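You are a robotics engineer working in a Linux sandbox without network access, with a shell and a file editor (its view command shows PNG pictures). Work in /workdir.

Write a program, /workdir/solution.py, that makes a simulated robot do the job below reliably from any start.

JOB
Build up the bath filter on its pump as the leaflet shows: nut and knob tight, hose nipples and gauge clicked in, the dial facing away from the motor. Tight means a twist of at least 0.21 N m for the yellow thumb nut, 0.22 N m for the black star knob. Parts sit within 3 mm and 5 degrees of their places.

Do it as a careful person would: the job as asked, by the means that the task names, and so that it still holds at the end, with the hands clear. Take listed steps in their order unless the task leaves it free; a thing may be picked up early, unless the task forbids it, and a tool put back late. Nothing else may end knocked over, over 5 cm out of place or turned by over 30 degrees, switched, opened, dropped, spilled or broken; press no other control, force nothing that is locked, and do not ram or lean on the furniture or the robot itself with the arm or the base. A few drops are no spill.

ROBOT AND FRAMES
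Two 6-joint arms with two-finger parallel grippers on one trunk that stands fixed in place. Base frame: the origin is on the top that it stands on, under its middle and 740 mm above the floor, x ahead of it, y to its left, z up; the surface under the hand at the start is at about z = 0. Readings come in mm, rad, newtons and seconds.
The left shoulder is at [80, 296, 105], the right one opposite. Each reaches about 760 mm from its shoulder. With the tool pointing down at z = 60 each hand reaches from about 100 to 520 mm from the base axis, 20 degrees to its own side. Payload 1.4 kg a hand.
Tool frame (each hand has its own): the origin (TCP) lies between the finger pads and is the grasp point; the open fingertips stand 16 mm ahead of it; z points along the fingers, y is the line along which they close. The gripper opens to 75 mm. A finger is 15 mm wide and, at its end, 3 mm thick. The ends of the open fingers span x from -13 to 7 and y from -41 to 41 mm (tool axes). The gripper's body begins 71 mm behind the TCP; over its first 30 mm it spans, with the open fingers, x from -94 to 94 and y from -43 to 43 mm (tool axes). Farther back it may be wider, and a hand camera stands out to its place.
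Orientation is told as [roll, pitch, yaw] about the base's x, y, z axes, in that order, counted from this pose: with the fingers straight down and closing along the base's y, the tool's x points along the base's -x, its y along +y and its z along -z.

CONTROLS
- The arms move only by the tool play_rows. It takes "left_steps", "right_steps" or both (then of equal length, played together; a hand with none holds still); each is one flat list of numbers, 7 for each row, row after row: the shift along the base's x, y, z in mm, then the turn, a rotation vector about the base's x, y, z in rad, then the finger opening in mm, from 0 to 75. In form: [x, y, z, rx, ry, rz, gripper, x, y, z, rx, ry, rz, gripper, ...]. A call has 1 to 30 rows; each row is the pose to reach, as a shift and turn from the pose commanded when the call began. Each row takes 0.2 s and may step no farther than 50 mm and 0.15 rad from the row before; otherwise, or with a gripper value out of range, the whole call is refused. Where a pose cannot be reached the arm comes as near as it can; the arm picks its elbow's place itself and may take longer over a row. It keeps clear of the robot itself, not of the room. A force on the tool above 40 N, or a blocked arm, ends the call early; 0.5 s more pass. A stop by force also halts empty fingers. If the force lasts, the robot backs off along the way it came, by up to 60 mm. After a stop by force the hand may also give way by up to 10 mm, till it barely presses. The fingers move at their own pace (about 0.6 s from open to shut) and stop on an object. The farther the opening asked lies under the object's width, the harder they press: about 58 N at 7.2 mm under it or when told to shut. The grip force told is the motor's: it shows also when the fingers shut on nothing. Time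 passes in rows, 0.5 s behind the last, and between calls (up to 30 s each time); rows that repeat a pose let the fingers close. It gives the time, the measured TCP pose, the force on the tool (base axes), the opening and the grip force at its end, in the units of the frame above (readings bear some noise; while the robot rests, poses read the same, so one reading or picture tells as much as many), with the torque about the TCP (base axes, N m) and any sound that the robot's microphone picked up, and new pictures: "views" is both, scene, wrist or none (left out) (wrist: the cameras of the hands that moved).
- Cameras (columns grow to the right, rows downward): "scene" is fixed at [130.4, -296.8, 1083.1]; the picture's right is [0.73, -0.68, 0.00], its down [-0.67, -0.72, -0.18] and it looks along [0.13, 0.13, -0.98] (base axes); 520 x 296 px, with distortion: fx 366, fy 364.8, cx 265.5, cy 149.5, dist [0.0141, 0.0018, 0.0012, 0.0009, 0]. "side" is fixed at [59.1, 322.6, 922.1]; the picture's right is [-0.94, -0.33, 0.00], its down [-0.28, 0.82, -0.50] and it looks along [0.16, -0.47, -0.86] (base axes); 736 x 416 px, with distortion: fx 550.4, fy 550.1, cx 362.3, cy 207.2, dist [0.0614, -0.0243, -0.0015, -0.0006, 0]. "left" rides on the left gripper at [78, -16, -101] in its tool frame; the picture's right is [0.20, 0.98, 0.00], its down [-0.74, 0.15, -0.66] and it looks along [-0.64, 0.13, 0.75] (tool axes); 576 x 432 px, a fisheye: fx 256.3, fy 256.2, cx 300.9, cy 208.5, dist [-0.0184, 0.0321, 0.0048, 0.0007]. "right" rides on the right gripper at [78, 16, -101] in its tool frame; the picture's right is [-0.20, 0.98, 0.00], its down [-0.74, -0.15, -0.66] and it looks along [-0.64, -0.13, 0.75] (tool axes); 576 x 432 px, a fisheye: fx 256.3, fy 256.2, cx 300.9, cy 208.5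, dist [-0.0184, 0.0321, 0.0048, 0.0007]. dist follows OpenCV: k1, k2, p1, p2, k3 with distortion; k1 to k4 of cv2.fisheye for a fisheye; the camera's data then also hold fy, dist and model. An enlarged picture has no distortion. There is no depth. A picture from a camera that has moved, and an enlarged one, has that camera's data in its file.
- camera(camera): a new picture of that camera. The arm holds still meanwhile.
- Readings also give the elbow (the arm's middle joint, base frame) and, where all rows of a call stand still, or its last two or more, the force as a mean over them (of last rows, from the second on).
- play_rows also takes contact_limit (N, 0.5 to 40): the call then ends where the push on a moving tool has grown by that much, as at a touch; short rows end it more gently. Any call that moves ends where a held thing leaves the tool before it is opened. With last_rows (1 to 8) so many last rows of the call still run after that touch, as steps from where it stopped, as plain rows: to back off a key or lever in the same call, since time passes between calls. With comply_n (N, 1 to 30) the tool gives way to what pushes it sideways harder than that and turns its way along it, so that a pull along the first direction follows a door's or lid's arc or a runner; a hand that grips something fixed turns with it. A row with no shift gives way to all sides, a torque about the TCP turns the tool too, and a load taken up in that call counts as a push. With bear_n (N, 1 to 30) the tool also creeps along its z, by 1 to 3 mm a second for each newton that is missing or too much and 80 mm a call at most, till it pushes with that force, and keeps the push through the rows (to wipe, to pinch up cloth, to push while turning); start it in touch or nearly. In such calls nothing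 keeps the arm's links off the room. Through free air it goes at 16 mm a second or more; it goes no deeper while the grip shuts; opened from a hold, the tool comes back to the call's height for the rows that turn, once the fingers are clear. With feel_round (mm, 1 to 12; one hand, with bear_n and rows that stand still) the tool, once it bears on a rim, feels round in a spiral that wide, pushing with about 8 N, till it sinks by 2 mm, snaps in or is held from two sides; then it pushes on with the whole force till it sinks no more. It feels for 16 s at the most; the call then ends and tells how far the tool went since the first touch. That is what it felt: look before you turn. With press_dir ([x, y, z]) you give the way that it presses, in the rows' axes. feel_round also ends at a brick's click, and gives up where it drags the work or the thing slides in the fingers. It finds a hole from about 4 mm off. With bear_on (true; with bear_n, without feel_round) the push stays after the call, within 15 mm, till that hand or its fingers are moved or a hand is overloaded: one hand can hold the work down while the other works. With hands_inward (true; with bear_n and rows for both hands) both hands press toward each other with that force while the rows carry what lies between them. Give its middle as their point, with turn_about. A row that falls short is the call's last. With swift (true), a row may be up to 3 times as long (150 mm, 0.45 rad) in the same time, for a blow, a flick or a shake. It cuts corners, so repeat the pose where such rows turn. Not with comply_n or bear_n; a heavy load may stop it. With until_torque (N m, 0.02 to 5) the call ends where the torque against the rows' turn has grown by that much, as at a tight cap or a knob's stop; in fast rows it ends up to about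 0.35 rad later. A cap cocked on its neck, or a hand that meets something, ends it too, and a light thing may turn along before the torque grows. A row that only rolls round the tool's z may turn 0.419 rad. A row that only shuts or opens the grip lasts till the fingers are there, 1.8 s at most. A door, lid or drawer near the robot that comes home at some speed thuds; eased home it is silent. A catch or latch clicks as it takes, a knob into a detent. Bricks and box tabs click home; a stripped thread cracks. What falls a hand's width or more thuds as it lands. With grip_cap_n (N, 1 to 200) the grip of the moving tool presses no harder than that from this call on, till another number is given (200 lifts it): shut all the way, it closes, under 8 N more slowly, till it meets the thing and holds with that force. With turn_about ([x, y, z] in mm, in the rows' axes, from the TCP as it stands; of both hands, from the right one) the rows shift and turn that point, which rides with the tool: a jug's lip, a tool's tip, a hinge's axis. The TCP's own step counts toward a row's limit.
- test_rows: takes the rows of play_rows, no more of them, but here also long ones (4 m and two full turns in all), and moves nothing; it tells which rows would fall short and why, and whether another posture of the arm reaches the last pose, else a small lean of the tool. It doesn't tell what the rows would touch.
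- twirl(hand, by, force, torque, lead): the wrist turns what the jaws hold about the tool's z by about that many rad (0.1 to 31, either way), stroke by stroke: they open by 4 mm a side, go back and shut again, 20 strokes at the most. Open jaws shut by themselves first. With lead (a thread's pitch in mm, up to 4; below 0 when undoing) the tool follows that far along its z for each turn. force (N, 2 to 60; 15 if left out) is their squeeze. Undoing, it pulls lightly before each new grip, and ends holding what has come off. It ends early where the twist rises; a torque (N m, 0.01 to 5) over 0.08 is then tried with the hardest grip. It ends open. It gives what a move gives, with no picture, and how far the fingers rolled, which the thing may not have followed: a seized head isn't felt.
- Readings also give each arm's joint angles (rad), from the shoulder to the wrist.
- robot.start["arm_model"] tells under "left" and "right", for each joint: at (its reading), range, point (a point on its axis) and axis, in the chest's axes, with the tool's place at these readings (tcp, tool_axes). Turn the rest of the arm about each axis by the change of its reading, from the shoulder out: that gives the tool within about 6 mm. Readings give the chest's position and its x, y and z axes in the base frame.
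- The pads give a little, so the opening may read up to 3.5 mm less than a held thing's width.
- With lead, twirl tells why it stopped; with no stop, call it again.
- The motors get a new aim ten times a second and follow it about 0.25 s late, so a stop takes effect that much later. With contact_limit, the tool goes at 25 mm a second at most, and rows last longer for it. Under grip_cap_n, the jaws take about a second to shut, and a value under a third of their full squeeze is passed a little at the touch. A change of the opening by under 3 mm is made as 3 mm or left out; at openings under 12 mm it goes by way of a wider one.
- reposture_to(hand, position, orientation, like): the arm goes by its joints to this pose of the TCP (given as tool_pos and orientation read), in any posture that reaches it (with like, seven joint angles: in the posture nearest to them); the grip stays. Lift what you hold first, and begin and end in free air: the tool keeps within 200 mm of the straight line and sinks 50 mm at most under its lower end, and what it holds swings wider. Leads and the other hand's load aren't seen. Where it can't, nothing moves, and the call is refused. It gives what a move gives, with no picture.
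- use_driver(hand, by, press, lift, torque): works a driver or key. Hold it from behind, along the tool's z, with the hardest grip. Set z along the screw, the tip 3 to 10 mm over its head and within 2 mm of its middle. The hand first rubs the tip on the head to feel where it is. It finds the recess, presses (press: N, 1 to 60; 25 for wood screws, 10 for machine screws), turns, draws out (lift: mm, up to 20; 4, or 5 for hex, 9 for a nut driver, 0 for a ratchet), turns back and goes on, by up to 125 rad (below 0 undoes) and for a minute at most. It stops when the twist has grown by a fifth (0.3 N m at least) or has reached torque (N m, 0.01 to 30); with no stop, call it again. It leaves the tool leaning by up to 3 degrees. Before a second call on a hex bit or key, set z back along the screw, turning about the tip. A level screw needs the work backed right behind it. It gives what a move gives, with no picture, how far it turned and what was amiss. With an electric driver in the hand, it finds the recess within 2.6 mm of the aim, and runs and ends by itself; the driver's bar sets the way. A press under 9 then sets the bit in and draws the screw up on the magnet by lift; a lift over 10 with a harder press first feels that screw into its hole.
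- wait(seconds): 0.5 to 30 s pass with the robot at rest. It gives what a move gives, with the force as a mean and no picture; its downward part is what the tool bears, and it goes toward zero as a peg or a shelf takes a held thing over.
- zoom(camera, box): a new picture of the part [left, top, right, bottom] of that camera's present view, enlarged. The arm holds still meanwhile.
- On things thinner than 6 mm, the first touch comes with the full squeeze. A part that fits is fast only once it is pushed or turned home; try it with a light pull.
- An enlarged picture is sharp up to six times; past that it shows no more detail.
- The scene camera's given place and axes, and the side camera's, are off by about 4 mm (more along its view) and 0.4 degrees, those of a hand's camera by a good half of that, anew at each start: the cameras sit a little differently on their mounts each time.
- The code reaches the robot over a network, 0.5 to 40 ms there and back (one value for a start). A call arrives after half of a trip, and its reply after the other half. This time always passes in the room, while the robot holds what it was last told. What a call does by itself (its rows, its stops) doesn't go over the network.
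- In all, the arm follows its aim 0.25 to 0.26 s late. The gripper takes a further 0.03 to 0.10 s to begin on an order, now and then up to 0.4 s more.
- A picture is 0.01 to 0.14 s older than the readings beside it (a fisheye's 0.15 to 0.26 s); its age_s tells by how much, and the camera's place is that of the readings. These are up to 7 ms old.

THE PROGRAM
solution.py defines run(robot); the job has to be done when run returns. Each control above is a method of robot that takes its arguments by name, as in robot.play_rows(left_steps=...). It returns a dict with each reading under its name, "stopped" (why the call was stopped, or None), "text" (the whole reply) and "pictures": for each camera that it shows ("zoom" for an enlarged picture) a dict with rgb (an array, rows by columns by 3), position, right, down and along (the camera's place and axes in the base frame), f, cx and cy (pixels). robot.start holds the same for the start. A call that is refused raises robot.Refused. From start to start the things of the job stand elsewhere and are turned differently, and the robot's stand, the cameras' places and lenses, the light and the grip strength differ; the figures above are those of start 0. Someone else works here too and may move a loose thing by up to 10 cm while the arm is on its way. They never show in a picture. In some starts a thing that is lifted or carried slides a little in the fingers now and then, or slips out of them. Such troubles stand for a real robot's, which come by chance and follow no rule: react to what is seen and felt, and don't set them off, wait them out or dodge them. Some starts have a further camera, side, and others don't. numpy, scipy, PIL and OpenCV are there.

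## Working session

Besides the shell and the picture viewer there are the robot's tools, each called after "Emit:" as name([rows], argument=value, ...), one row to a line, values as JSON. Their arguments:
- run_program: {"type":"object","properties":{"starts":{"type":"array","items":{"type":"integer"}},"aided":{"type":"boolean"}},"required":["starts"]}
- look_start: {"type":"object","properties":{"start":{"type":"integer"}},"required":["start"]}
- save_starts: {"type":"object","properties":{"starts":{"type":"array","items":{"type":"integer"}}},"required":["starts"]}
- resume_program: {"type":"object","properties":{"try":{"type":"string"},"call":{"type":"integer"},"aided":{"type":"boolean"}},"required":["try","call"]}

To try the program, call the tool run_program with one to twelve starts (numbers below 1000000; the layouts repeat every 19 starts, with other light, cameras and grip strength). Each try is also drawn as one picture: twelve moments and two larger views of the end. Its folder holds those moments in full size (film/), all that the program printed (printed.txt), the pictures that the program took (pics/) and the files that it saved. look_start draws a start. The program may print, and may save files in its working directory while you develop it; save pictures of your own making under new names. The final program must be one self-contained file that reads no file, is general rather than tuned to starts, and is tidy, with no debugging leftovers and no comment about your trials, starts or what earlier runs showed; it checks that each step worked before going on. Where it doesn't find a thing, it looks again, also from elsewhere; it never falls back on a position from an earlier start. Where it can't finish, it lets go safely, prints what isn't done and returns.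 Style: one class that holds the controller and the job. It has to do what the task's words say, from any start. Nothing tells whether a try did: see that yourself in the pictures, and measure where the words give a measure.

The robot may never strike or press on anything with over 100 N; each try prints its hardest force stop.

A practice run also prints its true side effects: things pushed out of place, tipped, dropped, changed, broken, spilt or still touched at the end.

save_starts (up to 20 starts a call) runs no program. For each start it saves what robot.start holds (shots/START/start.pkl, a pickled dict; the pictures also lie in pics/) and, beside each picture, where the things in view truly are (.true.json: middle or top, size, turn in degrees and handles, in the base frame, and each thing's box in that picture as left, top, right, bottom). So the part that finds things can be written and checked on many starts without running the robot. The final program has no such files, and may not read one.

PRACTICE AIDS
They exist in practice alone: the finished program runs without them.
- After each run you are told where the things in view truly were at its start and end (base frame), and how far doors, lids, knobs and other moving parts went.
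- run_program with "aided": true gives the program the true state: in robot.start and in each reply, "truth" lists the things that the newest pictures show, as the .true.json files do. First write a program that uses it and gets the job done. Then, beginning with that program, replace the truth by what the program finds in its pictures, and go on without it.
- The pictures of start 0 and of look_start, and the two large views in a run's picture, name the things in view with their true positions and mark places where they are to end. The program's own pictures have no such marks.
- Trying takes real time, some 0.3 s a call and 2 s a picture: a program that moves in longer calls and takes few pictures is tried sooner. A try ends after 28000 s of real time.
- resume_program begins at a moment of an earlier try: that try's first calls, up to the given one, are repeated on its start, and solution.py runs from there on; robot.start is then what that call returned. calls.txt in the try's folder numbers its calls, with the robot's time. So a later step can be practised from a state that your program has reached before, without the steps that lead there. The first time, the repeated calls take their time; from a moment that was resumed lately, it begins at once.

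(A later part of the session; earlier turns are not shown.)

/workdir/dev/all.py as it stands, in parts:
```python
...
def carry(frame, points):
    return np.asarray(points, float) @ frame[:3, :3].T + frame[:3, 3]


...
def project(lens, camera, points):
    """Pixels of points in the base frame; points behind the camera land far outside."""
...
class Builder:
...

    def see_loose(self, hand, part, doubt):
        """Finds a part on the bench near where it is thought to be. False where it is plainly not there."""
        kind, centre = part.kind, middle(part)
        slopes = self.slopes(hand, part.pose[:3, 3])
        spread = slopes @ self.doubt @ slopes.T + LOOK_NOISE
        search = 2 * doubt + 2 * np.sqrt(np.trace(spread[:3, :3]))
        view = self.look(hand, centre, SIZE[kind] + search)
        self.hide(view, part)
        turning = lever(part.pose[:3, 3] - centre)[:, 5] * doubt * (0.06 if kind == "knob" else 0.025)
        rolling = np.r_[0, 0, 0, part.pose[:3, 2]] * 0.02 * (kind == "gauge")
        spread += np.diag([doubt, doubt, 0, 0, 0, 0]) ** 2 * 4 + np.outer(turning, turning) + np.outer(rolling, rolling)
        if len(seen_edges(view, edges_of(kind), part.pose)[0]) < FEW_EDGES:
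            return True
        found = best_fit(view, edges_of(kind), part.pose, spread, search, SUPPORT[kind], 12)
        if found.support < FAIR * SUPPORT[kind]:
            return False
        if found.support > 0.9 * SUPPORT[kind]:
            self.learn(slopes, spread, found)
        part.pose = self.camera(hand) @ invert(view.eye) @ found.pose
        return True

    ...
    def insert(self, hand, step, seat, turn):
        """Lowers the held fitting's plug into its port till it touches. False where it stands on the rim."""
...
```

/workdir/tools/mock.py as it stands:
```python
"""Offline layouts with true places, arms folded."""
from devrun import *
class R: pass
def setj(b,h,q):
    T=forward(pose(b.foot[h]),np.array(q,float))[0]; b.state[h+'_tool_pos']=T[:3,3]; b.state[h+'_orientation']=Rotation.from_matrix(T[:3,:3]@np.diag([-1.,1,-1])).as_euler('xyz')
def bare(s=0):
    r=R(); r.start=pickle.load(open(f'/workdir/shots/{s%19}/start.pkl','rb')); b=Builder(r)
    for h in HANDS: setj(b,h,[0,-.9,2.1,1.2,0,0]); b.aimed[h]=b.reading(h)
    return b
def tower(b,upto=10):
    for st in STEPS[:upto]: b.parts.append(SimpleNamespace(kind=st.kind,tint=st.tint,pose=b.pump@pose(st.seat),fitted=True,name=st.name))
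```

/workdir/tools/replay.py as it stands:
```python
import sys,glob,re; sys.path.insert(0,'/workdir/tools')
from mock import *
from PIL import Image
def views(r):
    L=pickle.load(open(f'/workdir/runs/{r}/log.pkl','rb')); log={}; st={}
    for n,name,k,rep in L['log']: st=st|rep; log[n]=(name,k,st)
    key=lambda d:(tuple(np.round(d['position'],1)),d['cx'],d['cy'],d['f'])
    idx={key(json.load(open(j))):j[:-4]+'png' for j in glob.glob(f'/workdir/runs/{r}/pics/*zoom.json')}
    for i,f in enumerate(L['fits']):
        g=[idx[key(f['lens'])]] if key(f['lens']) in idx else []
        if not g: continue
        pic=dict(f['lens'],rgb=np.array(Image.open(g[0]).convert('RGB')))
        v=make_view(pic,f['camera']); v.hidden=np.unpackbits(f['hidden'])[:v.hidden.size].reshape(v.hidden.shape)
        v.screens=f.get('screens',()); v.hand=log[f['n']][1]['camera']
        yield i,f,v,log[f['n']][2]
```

Emit:
run_program(starts=[19,20,21,22,23,24,25,28,29,31,36,37])

```text
start 19: the program ran to its end; ended at 1219 s after 740 calls; force stops 0; side effects: none; picture: runs/026_start19/film.png
truly, at the start (base frame, mm): blue filter grid middle [235.0, 155.0, 4.0], turned -136.0 degrees; white filter disc middle [275.0, 73.0, 4.0], turned 167.0 degrees; blue filter grid middle [213.0, -229.0, 4.0], turned -59.0 degrees; black carbon disc middle [104.0, -37.0, 4.0], turned -87.0 degrees; blue filter grid middle [120.0, -129.0, 4.0], turned 117.0 degrees; steel press plate middle [119.0, 62.0, 4.0], turned 55.0 degrees; clear filter sleeve middle [332.0, -204.0, 40.0], turned 79.0 degrees; grey filter lid middle [698.0, -182.0, 7.0], turned -46.0 degrees; yellow thumb nut middle [362.0, -64.0, 7.0], turned -63.0 degrees; black star knob middle [421.0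, -169.0, 15.0], turned 26.0 degrees; red hose nipple middle [460.0, -231.0, 9.0], turned 123.0 degrees; blue hose nipple middle [378.0, -275.0, 9.0], turned -44.0 degrees; pressure gauge middle [402.0, -340.0, 10.0], turned 56.0 degrees; fittings holder middle [518.0, -337.0, 12.0], turned -45.0 degrees; filter leaflet middle [526.0, 59.0, 133.0], turned -49.0 degrees; green lens middle [665.0, -414.0, 23.0], turned -45.0 degrees
truly, at the end (base frame, mm): blue filter grid middle [271.0, -82.0, 60.0], turned -162.0 degrees; white filter disc middle [271.0, -82.0, 68.0], turned 152.0 degrees; blue filter grid middle [271.0, -82.0, 92.0], turned 8.0 degrees; black carbon disc middle [270.0, -82.0, 84.0], turned 159.0 degrees; blue filter grid middle [271.0, -82.0, 76.0], turned 177.0 degrees; steel press plate middle [270.0, -82.0, 100.0], turned 138.0 degrees; clear filter sleeve middle [271.0, -83.0, 90.0], turned 145.0 degrees; grey filter lid middle [271.0, -82.0, 131.0], turned -2.0 degrees; yellow thumb nut middle [271.0, -83.0, 111.0], turned 29.0 degrees; black star knob middle [271.0, -83.0, 152.0], turned 23.0 degrees; red hose nipple middle [243.0, -25.0, 62.0], turned 32.0 degrees; blue hose nipple middle [214.0, -55.0, 62.0], turned 102.0 degrees; pressure gauge middle [315.0, -127.0, 68.0], turned -45.0 degrees; fittings holder middle [518.0, -337.0, 12.0], turned -45.0 degrees; filter leaflet middle [526.0, 59.0, 133.0], turned -49.0 degrees
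lid: the lid is not where it was
left: 0 real 2374 s

start 20: the program ran to its end; ended at 882 s after 647 calls; force stops 0; side effects: none; picture: runs/026_start20/film.png
truly, at the start (base frame, mm): blue filter grid middle [439.0, 563.0, 4.0], turned -37.0 degrees; white filter disc middle [332.0, 427.0, 4.0], turned -105.0 degrees; blue filter grid middle [241.0, 237.0, 4.0], turned 12.0 degrees; black carbon disc middle [240.0, 331.0, 4.0], turned 163.0 degrees; blue filter grid middle [402.0, 294.0, 4.0], turned -72.0 degrees; steel press plate middle [242.0, 138.0, 4.0], turned -64.0 degrees; clear filter sleeve middle [440.0, 60.0, 40.0], turned 108.0 degrees; grey filter lid middle [489.0, -78.0, 7.0], turned -159.0 degrees; yellow thumb nut middle [399.0, -28.0, 7.0], turned -34.0 degrees; black star knob middle [109.0, 91.0, 15.0], turned 21.0 degrees; red hose nipple middle [238.0, 39.0, 9.0], turned -161.0 degrees; blue hose nipple middle [318.0, 25.0, 9.0], turned -140.0 degrees; pressure gauge middle [168.0, -201.0, 10.0], turned -9.0 degrees; green lens middle [378.0, -363.0, 23.0], turned -90.0 degrees; fittings holder middle [328.0, -205.0, 12.0], turned -90.0 degrees; lens board middle [333.0, -405.0, 11.0], turned -90.0 degrees
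truly, at the end (base frame, mm): blue filter grid middle [334.0, 150.0, 60.0], turned -104.0 degrees; white filter disc middle [332.0, 150.0, 68.0], turned -167.0 degrees; blue filter grid middle [241.0, 237.0, 4.0], turned 12.0 degrees; black carbon disc middle [333.0, 151.0, 84.0], turned 110.0 degrees; blue filter grid middle [333.0, 151.0, 76.0], turned -84.0 degrees; steel press plate middle [242.0, 138.0, 4.0], turned -64.0 degrees; clear filter sleeve middle [440.0, 60.0, 40.0], turned 108.0 degrees; grey filter lid middle [489.0, -78.0, 7.0], turned -159.0 degrees; yellow thumb nut middle [399.0, -28.0, 7.0], turned -34.0 degrees; black star knob middle [109.0, 91.0, 15.0], turned 21.0 degrees; red hose nipple middle [238.0, 39.0, 9.0], turned -161.0 degrees; blue hose nipple middle [318.0, 25.0, 9.0], turned -140.0 degrees; pressure gauge middle [168.0, -201.0, 10.0], turned -9.0 degrees; spectacle frame middle [297.0, -405.0, 24.0], turned -90.0 degrees; fittings holder middle [328.0, -205.0, 12.0], turned -90.0 degrees; green lens middle [378.0, -363.0, 23.0], turned -90.0 degrees
third blue grid: the third blue grid is not to be seen
third blue grid: the third blue grid is not to be seen
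third blue grid: the third blue grid is not to be seen
third blue grid: the third blue grid is not to be seen
third blue grid: the third blue grid is not to be seen
third blue grid: the third blue grid is not to be seen
Not done: third blue grid, steel plate, thumb nut, sleeve, lid, star knob, gauge, blue nipple, red nipple (the third blue grid is not to be seen)
left: 9 real 1831 s

start 21: the program ran to its end; ended at 1302 s after 880 calls; force stops 0; side effects: none; picture: runs/026_start21/film.png
truly, at the start (base frame, mm): blue filter grid middle [193.0, -185.0, 4.0], turned -25.0 degrees; white filter disc middle [371.0, 39.0, 4.0], turned 89.0 degrees; blue filter grid middle [152.0, -108.0, 4.0], turned -161.0 degrees; black carbon disc middle [386.0, -72.0, 4.0], turned 5.0 degrees; blue filter grid middle [169.0, 67.0, 4.0], turned -136.0 degrees; steel press plate middle [314.0, 108.0, 4.0], turned 85.0 degrees; clear filter sleeve middle [326.0, -392.0, 40.0], turned 167.0 degrees; grey filter lid middle [91.0, -437.0, 7.0], turned -90.0 degrees; yellow thumb nut middle [149.0, -327.0, 7.0], turned 84.0 degrees; black star knob middle [193.0, -410.0, 15.0], turned 29.0 degrees; red hose nipple middle [49.0, -515.0, 9.0], turned -162.0 degrees; blue hose nipple middle [467.0, -500.0, 9.0], turned 34.0 degrees; pressure gauge middle [240.0, -628.0, 10.0], turned -176.0 degrees; filter leaflet middle [582.0, -180.0, 133.0], turned -89.0 degrees; fittings holder middle [278.0, -555.0, 12.0], turned -90.0 degrees; green lens middle [328.0, -713.0, 23.0], turned -90.0 degrees
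truly, at the end (base frame, mm): blue filter grid middle [283.0, -200.0, 92.0], turned -6.0 degrees; white filter disc middle [283.0, -200.0, 68.0], turned 48.0 degrees; blue filter grid middle [282.0, -200.0, 76.0], turned 175.0 degrees; black carbon disc middle [283.0, -200.0, 84.0], turned 11.0 degrees; blue filter grid middle [283.0, -200.0, 60.0], turned 166.0 degrees; steel press plate middle [283.0, -199.0, 100.0], turned 44.0 degrees; clear filter sleeve middle [283.0, -200.0, 90.0], turned -166.0 degrees; grey filter lid middle [283.0, -200.0, 131.0], turned 95.0 degrees; yellow thumb nut middle [283.0, -200.0, 111.0], turned 26.0 degrees; black star knob middle [283.0, -200.0, 152.0], turned 102.0 degrees; red hose nipple middle [304.0, -140.0, 62.0], turned -40.0 degrees; blue hose nipple middle [262.0, -140.0, 62.0], turned 151.0 degrees; pressure gauge middle [283.0, -262.0, 68.0], turned -90.0 degrees; fittings holder middle [278.0, -555.0, 12.0], turned -90.0 degrees; filter leaflet middle [582.0, -180.0, 133.0], turned -89.0 degrees
white disc: the white disc cannot be lined up
gauge: the gauge is not held
gauge: the gauge is not seen in its place
red nipple: the right arm was held up: stopped in row 5 (right hand): the held thing left the tool; the commanded pose is now the measured one
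left: 0 real 2525 s

start 22: the program ran to its end; ended at 1081 s after 660 calls; force stops 0; side effects: none; picture: runs/026_start22/film.png
truly, at the start (base frame, mm): blue filter grid middle [149.0, 512.0, 4.0], turned 116.0 degrees; white filter disc middle [219.0, 598.0, 4.0], turned -10.0 degrees; blue filter grid middle [309.0, 415.0, 4.0], turned -38.0 degrees; black carbon disc middle [211.0, 304.0, 4.0], turned 105.0 degrees; blue filter grid middle [396.0, 356.0, 4.0], turned -14.0 degrees; steel press plate middle [125.0, 418.0, 4.0], turned -35.0 degrees; clear filter sleeve middle [209.0, 189.0, 40.0], turned 115.0 degrees; grey filter lid middle [373.0, 3.0, 7.0], turned 121.0 degrees; yellow thumb nut middle [366.0, 268.0, 7.0], turned -26.0 degrees; black star knob middle [246.0, 38.0, 15.0], turned -92.0 degrees; red hose nipple middle [364.0, 133.0, 9.0], turned -48.0 degrees; blue hose nipple middle [186.0, 58.0, 9.0], turned 135.0 degrees; pressure gauge middle [91.0, 135.0, 10.0], turned -93.0 degrees; green lens middle [328.0, -313.0, 23.0], turned -90.0 degrees; green lens middle [328.0, -397.0, 23.0], turned -90.0 degrees; filter leaflet middle [559.0, 220.0, 133.0], turned -91.0 degrees
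truly, at the end (base frame, mm): blue filter grid middle [284.0, 200.0, 92.0], turned 9.0 degrees; white filter disc middle [284.0, 200.0, 68.0], turned -89.0 degrees; blue filter grid middle [283.0, 200.0, 60.0], turned -88.0 degrees; black carbon disc middle [282.0, 200.0, 84.0], turned 142.0 degrees; blue filter grid middle [284.0, 200.0, 76.0], turned -32.0 degrees; steel press plate middle [284.0, 200.0, 100.0], turned -65.0 degrees; clear filter sleeve middle [283.0, 200.0, 90.0], turned 95.0 degrees; grey filter lid middle [283.0, 200.0, 131.0], turned 152.0 degrees; yellow thumb nut middle [283.0, 200.0, 111.0], turned -7.0 degrees; black star knob middle [283.0, 200.0, 152.0], turned -98.0 degrees; red hose nipple middle [304.0, 260.0, 62.0], turned 95.0 degrees; blue hose nipple middle [262.0, 260.0, 62.0], turned 96.0 degrees; pressure gauge middle [283.0, 138.0, 68.0], turned -90.0 degrees; spectacle frame middle [247.0, -355.0, 24.0], turned -90.0 degrees; green lens middle [328.0, -313.0, 23.0], turned -90.0 degrees; lens board middle [283.0, -355.0, 11.0], turned -90.0 degrees
first blue grid: the disc is not where it was
left: 0 real 2267 s

start 23: the program ran to its end; ended at 1593 s after 1095 calls; force stops 0; side effects: none; picture: runs/026_start23/film.png
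truly, at the start (base frame, mm): blue filter grid middle [67.0, 73.0, 4.0], turned 169.0 degrees; white filter disc middle [184.0, -60.0, 4.0], turned -63.0 degrees; blue filter grid middle [127.0, 152.0, 4.0], turned -123.0 degrees; black carbon disc middle [189.0, 68.0, 4.0], turned 135.0 degrees; blue filter grid middle [303.0, -122.0, 4.0], turned 48.0 degrees; steel press plate middle [377.0, 69.0, 4.0], turned -2.0 degrees; clear filter sleeve middle [309.0, -303.0, 40.0], turned -148.0 degrees; grey filter lid middle [155.0, -194.0, 7.0], turned -67.0 degrees; yellow thumb nut middle [289.0, -414.0, 7.0], turned -117.0 degrees; black star knob middle [88.0, -90.0, 15.0], turned -36.0 degrees; red hose nipple middle [0.0, -504.0, 9.0], turned 178.0 degrees; blue hose nipple middle [173.0, -288.0, 9.0], turned 174.0 degrees; pressure gauge middle [354.0, -548.0, 10.0], turned 0.0 degrees; filter leaflet middle [515.0, -256.0, 133.0], turned -91.0 degrees; fittings holder middle [228.0, -555.0, 12.0], turned -90.0 degrees; green lens middle [278.0, -713.0, 23.0], turned -90.0 degrees
truly, at the end (base frame, mm): blue filter grid middle [233.0, -200.0, 76.0], turned 166.0 degrees; white filter disc middle [233.0, -200.0, 68.0], turned -146.0 degrees; blue filter grid middle [233.0, -200.0, 60.0], turned 146.0 degrees; black carbon disc middle [233.0, -200.0, 84.0], turned 67.0 degrees; blue filter grid middle [233.0, -201.0, 92.0], turned 55.0 degrees; steel press plate middle [233.0, -200.0, 100.0], turned -52.0 degrees; clear filter sleeve middle [233.0, -200.0, 90.0], turned -139.0 degrees; grey filter lid middle [233.0, -200.0, 131.0], turned -61.0 degrees; yellow thumb nut middle [233.0, -200.0, 111.0], turned -142.0 degrees; black star knob middle [233.0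, -200.0, 152.0], turned -158.0 degrees; red hose nipple middle [0.0, -504.0, 9.0], turned 178.0 degrees; blue hose nipple middle [173.0, -288.0, 9.0], turned 174.0 degrees; pressure gauge middle [233.0, -262.0, 68.0], turned -90.0 degrees; fittings holder middle [228.0, -555.0, 12.0], turned -90.0 degrees; filter leaflet middle [515.0, -256.0, 133.0], turned -91.0 degrees
blue nipple: the blue nipple is not to be seen
blue nipple: the blue nipple is not to be seen
blue nipple: the blue nipple is not to be seen
blue nipple: the blue nipple is not to be seen
blue nipple: the blue nipple is not to be seen
blue nipple: the blue nipple is not to be seen
Not done: blue nipple, red nipple (the blue nipple is not to be seen)
left: 2 real 3049 s

start 24: the program ran to its end; ended at 1099 s after 686 calls; force stops 0; side effects: none; picture: runs/026_start24/film.png
truly, at the start (base frame, mm): blue filter grid middle [140.0, 56.0, 4.0], turned -30.0 degrees; white filter disc middle [125.0, 184.0, 4.0], turned -10.0 degrees; blue filter grid middle [185.0, -99.0, 4.0], turned -16.0 degrees; black carbon disc middle [252.0, 101.0, 4.0], turned 58.0 degrees; blue filter grid middle [402.0, -77.0, 4.0], turned -94.0 degrees; steel press plate middle [296.0, 16.0, 4.0], turned 82.0 degrees; clear filter sleeve middle [305.0, -444.0, 40.0], turned 61.0 degrees; grey filter lid middle [192.0, -312.0, 7.0], turned 21.0 degrees; yellow thumb nut middle [386.0, -326.0, 7.0], turned 26.0 degrees; black star knob middle [174.0, -204.0, 15.0], turned -95.0 degrees; red hose nipple middle [117.0, -406.0, 9.0], turned 156.0 degrees; blue hose nipple middle [257.0, -380.0, 9.0], turned -116.0 degrees; pressure gauge middle [106.0, -537.0, 10.0], turned 122.0 degrees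; filter leaflet middle [570.0, -192.0, 133.0], turned -87.0 degrees; fittings holder middle [278.0, -555.0, 12.0], turned -90.0 degrees; green lens middle [328.0, -713.0, 23.0], turned -90.0 degrees
truly, at the end (base frame, mm): blue filter grid middle [282.0, -200.0, 76.0], turned -108.0 degrees; white filter disc middle [282.0, -200.0, 68.0], turned -116.0 degrees; blue filter grid middle [283.0, -201.0, 92.0], turned -47.0 degrees; black carbon disc middle [283.0, -200.0, 84.0], turned 20.0 degrees; blue filter grid middle [282.0, -200.0, 60.0], turned -85.0 degrees; steel press plate middle [283.0, -200.0, 100.0], turned 63.0 degrees; clear filter sleeve middle [283.0, -200.0, 90.0], turned 112.0 degrees; grey filter lid middle [283.0, -200.0, 131.0], turned 101.0 degrees; yellow thumb nut middle [283.0, -200.0, 111.0], turned -5.0 degrees; black star knob middle [283.0, -200.0, 152.0], turned -98.0 degrees; red hose nipple middle [304.0, -140.0, 62.0], turned 44.0 degrees; blue hose nipple middle [262.0, -140.0, 62.0], turned 109.0 degrees; pressure gauge middle [283.0, -262.0, 68.0], turned -90.0 degrees; fittings holder middle [278.0, -555.0, 12.0], turned -90.0 degrees; filter leaflet middle [570.0, -192.0, 133.0], turned -87.0 degrees
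red nipple: the hand does not get down to the nipple
left: 0 real 2175 s

start 25: the program ran to its end; ended at 1365 s after 967 calls; force stops 0; side effects: none; picture: runs/026_start25/film.png
truly, at the start (base frame, mm): blue filter grid middle [373.0, 142.0, 4.0], turned -111.0 degrees; white filter disc middle [205.0, 157.0, 4.0], turned 179.0 degrees; blue filter grid middle [290.0, 88.0, 4.0], turned 126.0 degrees; black carbon disc middle [331.0, -44.0, 4.0], turned -154.0 degrees; blue filter grid middle [252.0, -175.0, 4.0], turned -42.0 degrees; steel press plate middle [171.0, 19.0, 4.0], turned 152.0 degrees; clear filter sleeve middle [440.0, -103.0, 40.0], turned -147.0 degrees; grey filter lid middle [163.0, -344.0, 7.0], turned 162.0 degrees; yellow thumb nut middle [474.0, -266.0, 7.0], turned 169.0 degrees; black star knob middle [312.0, -369.0, 15.0], turned -77.0 degrees; red hose nipple middle [362.0, -412.0, 9.0], turned -161.0 degrees; blue hose nipple middle [206.0, -246.0, 9.0], turned -9.0 degrees; pressure gauge middle [233.0, -617.0, 10.0], turned 83.0 degrees; filter leaflet middle [630.0, -227.0, 133.0], turned -91.0 degrees; fittings holder middle [328.0, -555.0, 12.0], turned -90.0 degrees; green lens middle [378.0, -713.0, 23.0], turned -90.0 degrees
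truly, at the end (base frame, mm): blue filter grid middle [333.0, -199.0, 76.0], turned -160.0 degrees; white filter disc middle [333.0, -200.0, 68.0], turned 126.0 degrees; blue filter grid middle [334.0, -200.0, 60.0], turned 82.0 degrees; black carbon disc middle [333.0, -199.0, 84.0], turned 178.0 degrees; blue filter grid middle [334.0, -200.0, 92.0], turned -24.0 degrees; steel press plate middle [333.0, -199.0, 100.0], turned 93.0 degrees; clear filter sleeve middle [333.0, -200.0, 90.0], turned -146.0 degrees; grey filter lid middle [333.0, -200.0, 131.0], turned 175.0 degrees; yellow thumb nut middle [333.0, -200.0, 111.0], turned 91.0 degrees; black star knob middle [333.0, -200.0, 152.0], turned -67.0 degrees; red hose nipple middle [354.0, -140.0, 62.0], turned 59.0 degrees; blue hose nipple middle [312.0, -140.0, 62.0], turned 1.0 degrees; pressure gauge middle [333.0, -262.0, 68.0], turned -90.0 degrees; fittings holder middle [328.0, -555.0, 12.0], turned -90.0 degrees; filter leaflet middle [630.0, -227.0, 133.0], turned -91.0 degrees
gauge: the gauge does not go onto its place
blue nipple: no hand can take the blue nipple where it lies
blue nipple: no hand can take the blue nipple where it lies
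blue nipple: no hand can take the blue nipple where it lies
left: 0 real 2776 s

start 28: the program ran to its end; ended at 1412 s after 976 calls; force stops 0; side effects: none; picture: runs/026_start28/film.png
truly, at the start (base frame, mm): blue filter grid middle [172.0, 104.0, 4.0], turned 178.0 degrees; white filter disc middle [229.0, -40.0, 4.0], turned 97.0 degrees; blue filter grid middle [258.0, -157.0, 4.0], turned -98.0 degrees; black carbon disc middle [284.0, 58.0, 4.0], turned 176.0 degrees; blue filter grid middle [491.0, 45.0, 4.0], turned 35.0 degrees; steel press plate middle [156.0, -148.0, 4.0], turned 0.0 degrees; clear filter sleeve middle [416.0, -282.0, 40.0], turned 85.0 degrees; grey filter lid middle [282.0, -363.0, 7.0], turned -85.0 degrees; yellow thumb nut middle [476.0, -148.0, 7.0], turned -67.0 degrees; black star knob middle [198.0, -356.0, 15.0], turned 110.0 degrees; red hose nipple middle [370.0, -427.0, 9.0], turned 87.0 degrees; blue hose nipple middle [86.0, -536.0, 9.0], turned -180.0 degrees; pressure gauge middle [235.0, -482.0, 10.0], turned -94.0 degrees; filter leaflet middle [616.0, -252.0, 133.0], turned -91.0 degrees; fittings holder middle [328.0, -555.0, 12.0], turned -90.0 degrees; green lens middle [378.0, -713.0, 23.0], turned -90.0 degrees
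truly, at the end (base frame, mm): blue filter grid middle [333.0, -200.0, 76.0], turned 114.0 degrees; white filter disc middle [333.0, -200.0, 100.0], turned 62.0 degrees; blue filter grid middle [333.0, -199.0, 92.0], turned -69.0 degrees; black carbon disc middle [333.0, -200.0, 84.0], turned 131.0 degrees; blue filter grid middle [333.0, -199.0, 60.0], turned 18.0 degrees; steel press plate middle [333.0, -199.0, 68.0], turned -4.0 degrees; clear filter sleeve middle [333.0, -200.0, 90.0], turned 109.0 degrees; grey filter lid middle [333.0, -200.0, 131.0], turned -21.0 degrees; yellow thumb nut middle [333.0, -200.0, 111.0], turned -115.0 degrees; black star knob middle [333.0, -200.0, 152.0], turned 172.0 degrees; red hose nipple middle [354.0, -140.0, 62.0], turned 77.0 degrees; blue hose nipple middle [312.0, -140.0, 62.0], turned 137.0 degrees; pressure gauge middle [333.0, -262.0, 68.0], turned -90.0 degrees; fittings holder middle [328.0, -555.0, 12.0], turned -90.0 degrees; filter leaflet middle [616.0, -252.0, 133.0], turned -91.0 degrees
blue nipple: the blue nipple does not go onto its place
blue nipple: the blue nipple does not go onto its place
blue nipple: the blue nipple does not go onto its place
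red nipple: the red nipple is not seen in its place
left: 0 real 2924 s

start 29: the program ran to its end; ended at 1169 s after 758 calls; force stops 0; side effects: none; picture: runs/026_start29/film.png
truly, at the start (base frame, mm): blue filter grid middle [149.0, 257.0, 4.0], turned 127.0 degrees; white filter disc middle [158.0, 365.0, 4.0], turned -43.0 degrees; blue filter grid middle [125.0, 145.0, 4.0], turned -77.0 degrees; black carbon disc middle [461.0, 224.0, 4.0], turned 16.0 degrees; blue filter grid middle [406.0, 460.0, 4.0], turned 78.0 degrees; steel press plate middle [425.0, 365.0, 4.0], turned -56.0 degrees; clear filter sleeve middle [445.0, -6.0, 40.0], turned 23.0 degrees; grey filter lid middle [102.0, 53.0, 7.0], turned 96.0 degrees; yellow thumb nut middle [315.0, 307.0, 7.0], turned 99.0 degrees; black star knob middle [173.0, -189.0, 15.0], turned 137.0 degrees; red hose nipple middle [256.0, 59.0, 9.0], turned 49.0 degrees; blue hose nipple middle [275.0, 129.0, 9.0], turned -108.0 degrees; pressure gauge middle [416.0, 95.0, 10.0], turned 105.0 degrees; green lens middle [378.0, -363.0, 23.0], turned -90.0 degrees; fittings holder middle [328.0, -205.0, 12.0], turned -90.0 degrees; lens board middle [333.0, -405.0, 11.0], turned -90.0 degrees
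truly, at the end (base frame, mm): blue filter grid middle [333.0, 150.0, 92.0], turned -32.0 degrees; white filter disc middle [332.0, 150.0, 68.0], turned -146.0 degrees; blue filter grid middle [332.0, 150.0, 76.0], turned -80.0 degrees; black carbon disc middle [334.0, 150.0, 84.0], turned 46.0 degrees; blue filter grid middle [333.0, 151.0, 60.0], turned 26.0 degrees; steel press plate middle [332.0, 150.0, 100.0], turned -96.0 degrees; clear filter sleeve middle [333.0, 150.0, 90.0], turned 40.0 degrees; grey filter lid middle [332.0, 150.0, 131.0], turned -144.0 degrees; yellow thumb nut middle [333.0, 150.0, 111.0], turned 11.0 degrees; black star knob middle [333.0, 150.0, 152.0], turned 161.0 degrees; red hose nipple middle [354.0, 210.0, 62.0], turned 78.0 degrees; blue hose nipple middle [312.0, 210.0, 62.0], turned -47.0 degrees; pressure gauge middle [333.0, 88.0, 68.0], turned -90.0 degrees; spectacle frame middle [297.0, -405.0, 24.0], turned -90.0 degrees; fittings holder middle [328.0, -205.0, 12.0], turned -90.0 degrees; green lens middle [378.0, -363.0, 23.0], turned -90.0 degrees
star knob: the star knob cannot be lined up
blue nipple: the right arm was held up: stopped in row 17 (right hand): the held thing left the tool; the commanded pose is now the measured one
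left: 0 real 2346 s

start 31: the program ran to its end; ended at 788 s after 522 calls; force stops 0; side effects: none; picture: runs/026_start31/film.png
truly, at the start (base frame, mm): blue filter grid middle [317.0, 189.0, 4.0], turned 49.0 degrees; white filter disc middle [234.0, 88.0, 4.0], turned 102.0 degrees; blue filter grid middle [91.0, -128.0, 4.0], turned 2.0 degrees; black carbon disc middle [365.0, 1.0, 4.0], turned 90.0 degrees; blue filter grid middle [193.0, -38.0, 4.0], turned 47.0 degrees; steel press plate middle [189.0, -165.0, 4.0], turned -141.0 degrees; clear filter sleeve middle [422.0, -277.0, 40.0], turned 170.0 degrees; grey filter lid middle [340.0, -349.0, 7.0], turned 2.0 degrees; yellow thumb nut middle [100.0, -484.0, 7.0], turned 107.0 degrees; black star knob middle [162.0, -394.0, 15.0], turned -65.0 degrees; red hose nipple middle [416.0, -401.0, 9.0], turned 67.0 degrees; blue hose nipple middle [214.0, -252.0, 9.0], turned 175.0 degrees; pressure gauge middle [527.0, -516.0, 10.0], turned -72.0 degrees; filter leaflet middle [575.0, -175.0, 133.0], turned -88.0 degrees; fittings holder middle [278.0, -555.0, 12.0], turned -90.0 degrees; green lens middle [328.0, -713.0, 23.0], turned -90.0 degrees
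truly, at the end (base frame, mm): blue filter grid middle [283.0, -200.0, 60.0], turned 7.0 degrees; white filter disc middle [283.0, -200.0, 68.0], turned 48.0 degrees; blue filter grid middle [283.0, -200.0, 92.0], turned -11.0 degrees; black carbon disc middle [283.0, -200.0, 84.0], turned 94.0 degrees; blue filter grid middle [284.0, -200.0, 76.0], turned 6.0 degrees; steel press plate middle [283.0, -200.0, 100.0], turned -132.0 degrees; clear filter sleeve middle [283.0, -200.0, 90.0], turned -163.0 degrees; grey filter lid middle [283.0, -201.0, 131.0], turned 22.0 degrees; yellow thumb nut middle [283.0, -200.0, 111.0], turned -175.0 degrees; black star knob middle [162.0, -394.0, 15.0], turned -65.0 degrees; red hose nipple middle [416.0, -401.0, 9.0], turned 67.0 degrees; blue hose nipple middle [214.0, -252.0, 9.0], turned 175.0 degrees; pressure gauge middle [527.0, -516.0, 10.0], turned -72.0 degrees; fittings holder middle [278.0, -555.0, 12.0], turned -90.0 degrees; filter leaflet middle [575.0, -175.0, 133.0], turned -88.0 degrees
star knob: the knob is not where it was
star knob: the knob is not where it was
star knob: the knob is not where it was
star knob: the knob is not where it was
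star knob: the knob is not where it was
star knob: the knob is not where it was
Not done: star knob, gauge, blue nipple, red nipple (the knob is not where it was)
left: 4 real 1790 s

start 36: the program ran to its end; ended at 1261 s after 817 calls; force stops 0; side effects: none; picture: runs/026_start36/film.png
truly, at the start (base frame, mm): blue filter grid middle [281.0, 50.0, 4.0], turned 116.0 degrees; white filter disc middle [354.0, -116.0, 4.0], turned 67.0 degrees; blue filter grid middle [198.0, 197.0, 4.0], turned -86.0 degrees; black carbon disc middle [115.0, -93.0, 4.0], turned 151.0 degrees; blue filter grid middle [367.0, 127.0, 4.0], turned 177.0 degrees; steel press plate middle [306.0, -25.0, 4.0], turned 88.0 degrees; clear filter sleeve middle [357.0, -284.0, 40.0], turned -13.0 degrees; grey filter lid middle [262.0, -420.0, 7.0], turned -158.0 degrees; yellow thumb nut middle [62.0, -451.0, 7.0], turned -78.0 degrees; black star knob middle [477.0, -506.0, 15.0], turned 65.0 degrees; red hose nipple middle [167.0, -484.0, 9.0], turned -90.0 degrees; blue hose nipple middle [184.0, -386.0, 9.0], turned 163.0 degrees; pressure gauge middle [421.0, -594.0, 10.0], turned 96.0 degrees; fittings holder middle [278.0, -555.0, 12.0], turned -90.0 degrees; spectacle frame middle [247.0, -755.0, 24.0], turned -90.0 degrees; green lens middle [328.0, -713.0, 23.0], turned -90.0 degrees
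truly, at the end (base frame, mm): blue filter grid middle [282.0, -200.0, 60.0], turned 75.0 degrees; white filter disc middle [283.0, -201.0, 68.0], turned 56.0 degrees; blue filter grid middle [282.0, -200.0, 92.0], turned 175.0 degrees; black carbon disc middle [283.0, -200.0, 84.0], turned 122.0 degrees; blue filter grid middle [282.0, -200.0, 76.0], turned 149.0 degrees; steel press plate middle [282.0, -200.0, 100.0], turned 66.0 degrees; clear filter sleeve middle [283.0, -200.0, 90.0], turned 16.0 degrees; grey filter lid middle [283.0, -199.0, 131.0], turned -91.0 degrees; yellow thumb nut middle [283.0, -200.0, 111.0], turned 40.0 degrees; black star knob middle [283.0, -200.0, 152.0], turned 93.0 degrees; red hose nipple middle [304.0, -140.0, 62.0], turned 27.0 degrees; blue hose nipple middle [262.0, -140.0, 62.0], turned 156.0 degrees; pressure gauge middle [283.0, -262.0, 68.0], turned -90.0 degrees; fittings holder middle [278.0, -555.0, 12.0], turned -90.0 degrees; filter leaflet middle [570.0, -107.0, 133.0], turned -87.0 degrees
third blue grid: the right arm was held up: it fell short
third blue grid: the right arm was held up: it fell short
gauge: the gauge is not seen in its place
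red nipple: the red nipple does not go onto its place
left: 0 real 2629 s

start 37: the program ran to its end; ended at 1357 s after 913 calls; force stops 0; side effects: none; picture: runs/026_start37/film.png
truly, at the start (base frame, mm): blue filter grid middle [317.0, 501.0, 4.0], turned -136.0 degrees; white filter disc middle [228.0, 454.0, 4.0], turned 30.0 degrees; blue filter grid middle [398.0, 255.0, 4.0], turned 52.0 degrees; black carbon disc middle [272.0, 356.0, 4.0], turned 167.0 degrees; blue filter grid middle [71.0, 524.0, 4.0], turned 105.0 degrees; steel press plate middle [262.0, 654.0, 4.0], turned -105.0 degrees; clear filter sleeve middle [136.0, 98.0, 40.0], turned -15.0 degrees; grey filter lid middle [505.0, -117.0, 7.0], turned 129.0 degrees; yellow thumb nut middle [126.0, 186.0, 7.0], turned 177.0 degrees; black star knob middle [78.0, -137.0, 15.0], turned -179.0 degrees; red hose nipple middle [125.0, -202.0, 9.0], turned -86.0 degrees; blue hose nipple middle [25.0, 89.0, 9.0], turned -162.0 degrees; pressure gauge middle [274.0, 52.0, 10.0], turned 22.0 degrees; green lens middle [328.0, -313.0, 23.0], turned -90.0 degrees; green lens middle [328.0, -397.0, 23.0], turned -90.0 degrees; lens board middle [283.0, -355.0, 11.0], turned -90.0 degrees
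truly, at the end (base frame, mm): blue filter grid middle [284.0, 200.0, 60.0], turned 153.0 degrees; white filter disc middle [283.0, 200.0, 68.0], turned -55.0 degrees; blue filter grid middle [283.0, 201.0, 92.0], turned 129.0 degrees; black carbon disc middle [282.0, 200.0, 84.0], turned 165.0 degrees; blue filter grid middle [283.0, 201.0, 76.0], turned -22.0 degrees; clear filter sleeve middle [283.0, 200.0, 90.0], turned 7.0 degrees; grey filter lid middle [283.0, 200.0, 131.0], turned 177.0 degrees; yellow thumb nut middle [283.0, 200.0, 111.0], turned 104.0 degrees; black star knob middle [283.0, 200.0, 152.0], turned -88.0 degrees; red hose nipple middle [125.0, -202.0, 9.0], turned -86.0 degrees; blue hose nipple middle [25.0, 89.0, 9.0], turned -162.0 degrees; pressure gauge middle [332.0, 37.0, 15.0], turned -80.0 degrees; spectacle frame middle [247.0, -355.0, 24.0], turned -90.0 degrees; green lens middle [328.0, -313.0, 23.0], turned -90.0 degrees; lens board middle [283.0, -355.0, 11.0], turned -90.0 degrees; green lens middle [328.0, -397.0, 23.0], turned -90.0 degrees
gauge: the gauge is not in its place
gauge: the gauge is not where it was
gauge: the gauge is not to be seen
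gauge: the gauge is not to be seen
gauge: the gauge is not to be seen
gauge: the gauge is not to be seen
Not done: gauge, blue nipple, red nipple (the gauge is not to be seen)
left: 3 real 2621 s
```

```bash
cd /workdir; cp -r dev tools/dev_026; grep -n "parts\|!!\|PLAN" runs/026_start20/v.txt | cut -c1-420 | head -14; ls runs/026_start20 | grep plan | sort -t n -k2 -n | head -30 | tr '\n' ' '
```

```text
2:parts dark gauge 163,-196 1.05 h79 | blue nipple 312,30 1.04 h-50 | light disc 236,143 0.99 | light disc 327,433 0.98 | blue disc 433,568 0.98 | light lid 482,-72 0.97 | yellow nut 393,-21 0.97 | red nipple 233,44 0.87 h105 | dark knob 101,98 0.82 | dark disc 235,340 0.74 | clear sleeve 434,65 0.61
4:parts dark gauge 163,-194 1.05 h79 | blue nipple 312,30 1.03 h-50 | light disc 236,143 0.99 | light disc 327,433 0.98 | blue disc 433,568 0.98 | light lid 482,-72 0.97 | yellow nut 393,-21 0.97 | red nipple 233,44 0.87 h105 | dark knob 102,97 0.82 | dark disc 235,340 0.74 | blue disc 396,298 0.68 | clear sleeve 434,66 0.61
6:parts dark gauge 163,-194 1.05 h79 | blue nipple 312,30 1.04 h-50 | light disc 236,143 0.99 | light disc 327,433 0.98 | blue disc 396,298 0.98 | blue disc 433,568 0.98 | light lid 482,-72 0.97 | yellow nut 393,-21 0.97 | red nipple 233,44 0.87 h105 | dark knob 102,97 0.83 | dark disc 235,340 0.74 | clear sleeve 434,65 0.61
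8:parts blue nipple 312,30 1.04 h-50 | light disc 236,143 0.99 | light disc 327,433 0.98 | blue disc 396,298 0.98 | blue disc 433,568 0.98 | light lid 482,-72 0.97 | yellow nut 393,-21 0.97 | dark disc 236,336 0.91 | red nipple 233,43 0.90 h105 | dark knob 102,97 0.83 | dark gauge 163,-194 0.80 h79 | clear sleeve 434,66 0.61
10:PLAN first blue grid [433.61 568.99] left lean 31 cost 2.7  (0.9s)
28:PLAN white disc [330.29 428.4 ] left lean 31 cost 2.8  (0.6s)
43:PLAN second blue grid [398.1 292.7] left lean 31 cost 3.6  (0.7s)
58:PLAN carbon disc [238.43 331.31] left lean 23 cost 4.7  (1.3s)
76:parts dark gauge 160,-200 1.06 h79 | blue nipple 311,24 1.03 h-50 | light disc 236,139 0.98 | light lid 481,-79 0.97 | yellow nut 392,-29 0.96 | red nipple 232,38 0.90 h105 | dark knob 101,94 0.84 | clear sleeve 433,59 0.62
78:parts dark gauge 160,-200 1.05 h79 | blue nipple 311,24 1.04 h-50 | light disc 236,139 0.98 | light lid 481,-79 0.97 | yellow nut 392,-29 0.96 | red nipple 232,38 0.89 h105 | dark knob 101,94 0.83 | clear sleeve 433,59 0.62
80:parts blue nipple 311,24 1.03 h-50 | light disc 236,139 0.98 | light lid 481,-79 0.97 | yellow nut 392,-29 0.96 | red nipple 232,38 0.90 h105 | dark knob 101,94 0.84 | dark gauge 158,-199 0.77 h74 | clear sleeve 433,59 0.63
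82:parts light disc 236,139 0.98 | light lid 481,-79 0.97 | yellow nut 391,-26 0.92 | blue nipple 311,24 0.91 h-50 | red nipple 232,38 0.85 h105 | dark knob 101,94 0.84 | clear sleeve 433,59 0.63
84:parts light lid 481,-79 0.97 | light disc 235,136 0.96 | blue nipple 311,24 0.91 h-50 | yellow nut 391,-27 0.90 | dark knob 101,94 0.84 | red nipple 232,38 0.70 h105 | clear sleeve 433,59 0.63
86:parts light lid 481,-79 0.97 | light disc 235,136 0.96 | blue nipple 311,24 0.91 h-50 | yellow nut 391,-27 0.90 | dark knob 101,94 0.84 | red nipple 232,38 0.70 h105 | clear sleeve 433,59 0.63
plan9.jpg plan24.jpg plan37.jpg plan50.jpg plan169.jpg plan183.jpg plan197.jpg plan202.jpg plan205.jpg plan208.jpg plan212.jpg plan216.jpg plan234.jpg plan238.jpg plan242.jpg plan253.jpg plan262.jpg plan276.jpg plan289.jpg plan294.jpg plan297.jpg plan300.jpg plan304.jpg plan309.jpg plan316.jpg plan320.jpg plan323.jpg plan335.jpg plan344.jpg plan357.jpg 
```

```bash
cd /workdir; python3 - <<'E'
import cv2,numpy as np
def crop(f,x0,x1,y0,y1):
    im=cv2.imread(f); return im[int((900-y1)/1.5):int((900-y0)/1.5),int((x0+200)/1.5):int((x1+200)/1.5)]
a=[crop(f'runs/026_start20/plan{n}.jpg',-50,520,-50,520) for n in (9,24,37,50)]
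b=[crop(f'runs/026_start23/plan{n}.jpg',-50,520,-600,-30) for n in sorted(int(f.split('plan')[1][:-4]) for f in __import__('glob').glob('runs/026_start23/plan*.jpg'))[:4]]
cv2.imwrite('view/a.png',np.vstack([np.hstack(a),np.hstack(b)]))
E
grep -n "parts\|!!" runs/026_start23/v.txt | cut -c1-420 | head -5
```

```text
2:parts dark gauge 364,-554 1.07 h89 | light disc 190,-62 0.99 | light disc 383,67 0.98 | blue disc 72,69 0.97 | light lid 161,-197 0.97 | blue disc 133,148 0.97 | yellow nut 298,-418 0.96 | dark disc 196,65 0.94 | red nipple 7,-509 0.93 h79 | dark knob 92,-94 0.79 | blue disc 312,-123 0.56
4:parts dark gauge 364,-554 1.07 h89 | light disc 190,-62 0.99 | light disc 383,67 0.98 | blue disc 72,69 0.97 | light lid 161,-197 0.97 | blue disc 133,148 0.97 | yellow nut 298,-418 0.96 | dark disc 196,65 0.93 | red nipple 7,-509 0.93 h79 | dark knob 92,-95 0.80 | blue disc 312,-123 0.57
6:parts dark gauge 364,-554 1.07 h89 | light disc 190,-62 0.99 | light disc 383,67 0.98 | blue disc 72,69 0.97 | light lid 161,-197 0.97 | blue disc 132,148 0.97 | yellow nut 298,-418 0.96 | dark disc 196,65 0.93 | red nipple 7,-509 0.93 h79 | dark knob 92,-95 0.80 | clear sleeve 317,-305 0.68 | blue disc 312,-123 0.57
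8:parts dark gauge 364,-554 1.07 h89 | light disc 190,-62 0.99 | light disc 383,67 0.98 | blue disc 72,69 0.97 | light lid 161,-197 0.97 | blue disc 132,148 0.97 | yellow nut 298,-418 0.96 | red nipple 7,-509 0.93 h79 | dark disc 196,65 0.93 | dark knob 94,-95 0.79 | clear sleeve 317,-304 0.73 | blue disc 312,-123 0.57
274:parts red nipple -7,-504 0.95 h79
```

View /workdir/view/a.png

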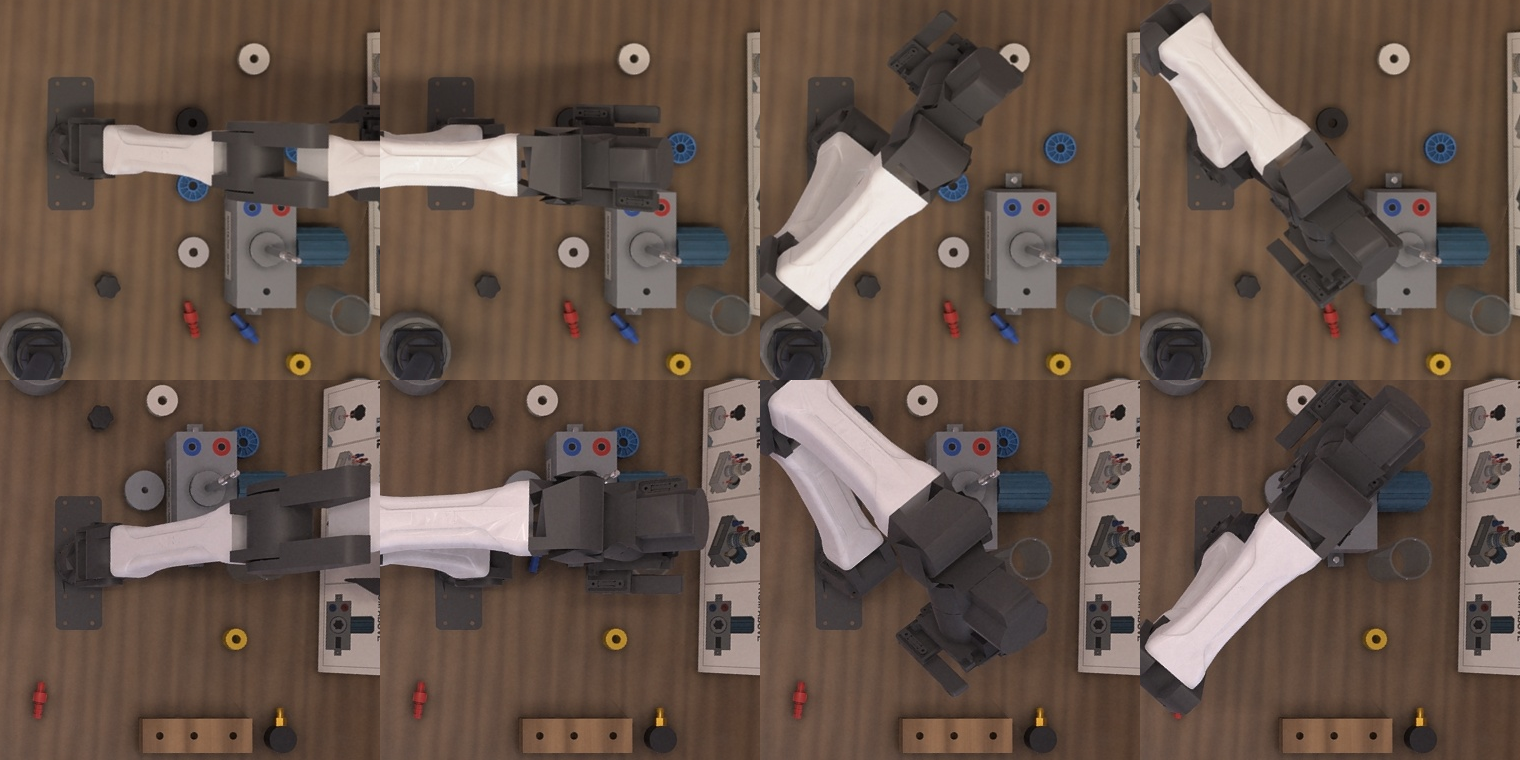

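```bash
cd /workdir; export OMP_NUM_THREADS=1 OPENBLAS_NUM_THREADS=1; cat > /tmp/w1.py <<'E'
import sys,glob,re; sys.path.insert(0,'/workdir/tools')
from replay import *
rows=[];data=[]
for r in sorted(glob.glob('/workdir/runs/02[46]_*')):
    r=r.split('/')[-1]
    cps=[(int(m.group(1)),m.group(2)) for m in re.finditer(r'== checkpoint (\d+) t=\S+ (.*)',open(f'/workdir/runs/{r}/v.txt').read())]
    got={}
    for i,f,v,st in views(r):
        if f['who']!='see_loose' or f['support']<.7: continue
        name=[n for c,n in cps if c<f['n']][-1]
        if name in('white disc','steel plate') and name not in got:
            got[name]=(f,v.lens,v.camera)
    if r=='026_start28': got={'white disc':got['steel plate'],'steel plate':got['white disc']}
    data.append((r,got))
pickle.dump(data,open('/tmp/ws.pkl','wb'))
tiles=[]
for r,got in data:
    if len(got)<2: continue
    t=[]
    for n in('white disc','steel plate'):
        f,l,c=got[n]; p=project(l,c,carry(f['pose'],UP*4))[0]; h=34*l['f']/np.linalg.norm(f['pose'][:3,3]-c[:3,3])
        M=np.float32([[75/h,0,75-p[0]*75/h],[0,75/h,60-p[1]*75/h]]); t.append(cv2.warpAffine(l['rgb'][...,::-1],M,(150,120)))
    t=np.vstack(t); cv2.putText(t,r[2:].replace('_start',':'),(2,12),0,.45,(0,255,255),1); tiles.append(t)
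while len(tiles)%8: tiles.append(0*tiles[0])
cv2.imwrite('/workdir/view/a.png',np.vstack([np.hstack(tiles[k:k+8]) for k in range(0,len(tiles),8)]))
E
python3 /tmp/w1.py
```

```text
(no output)
```

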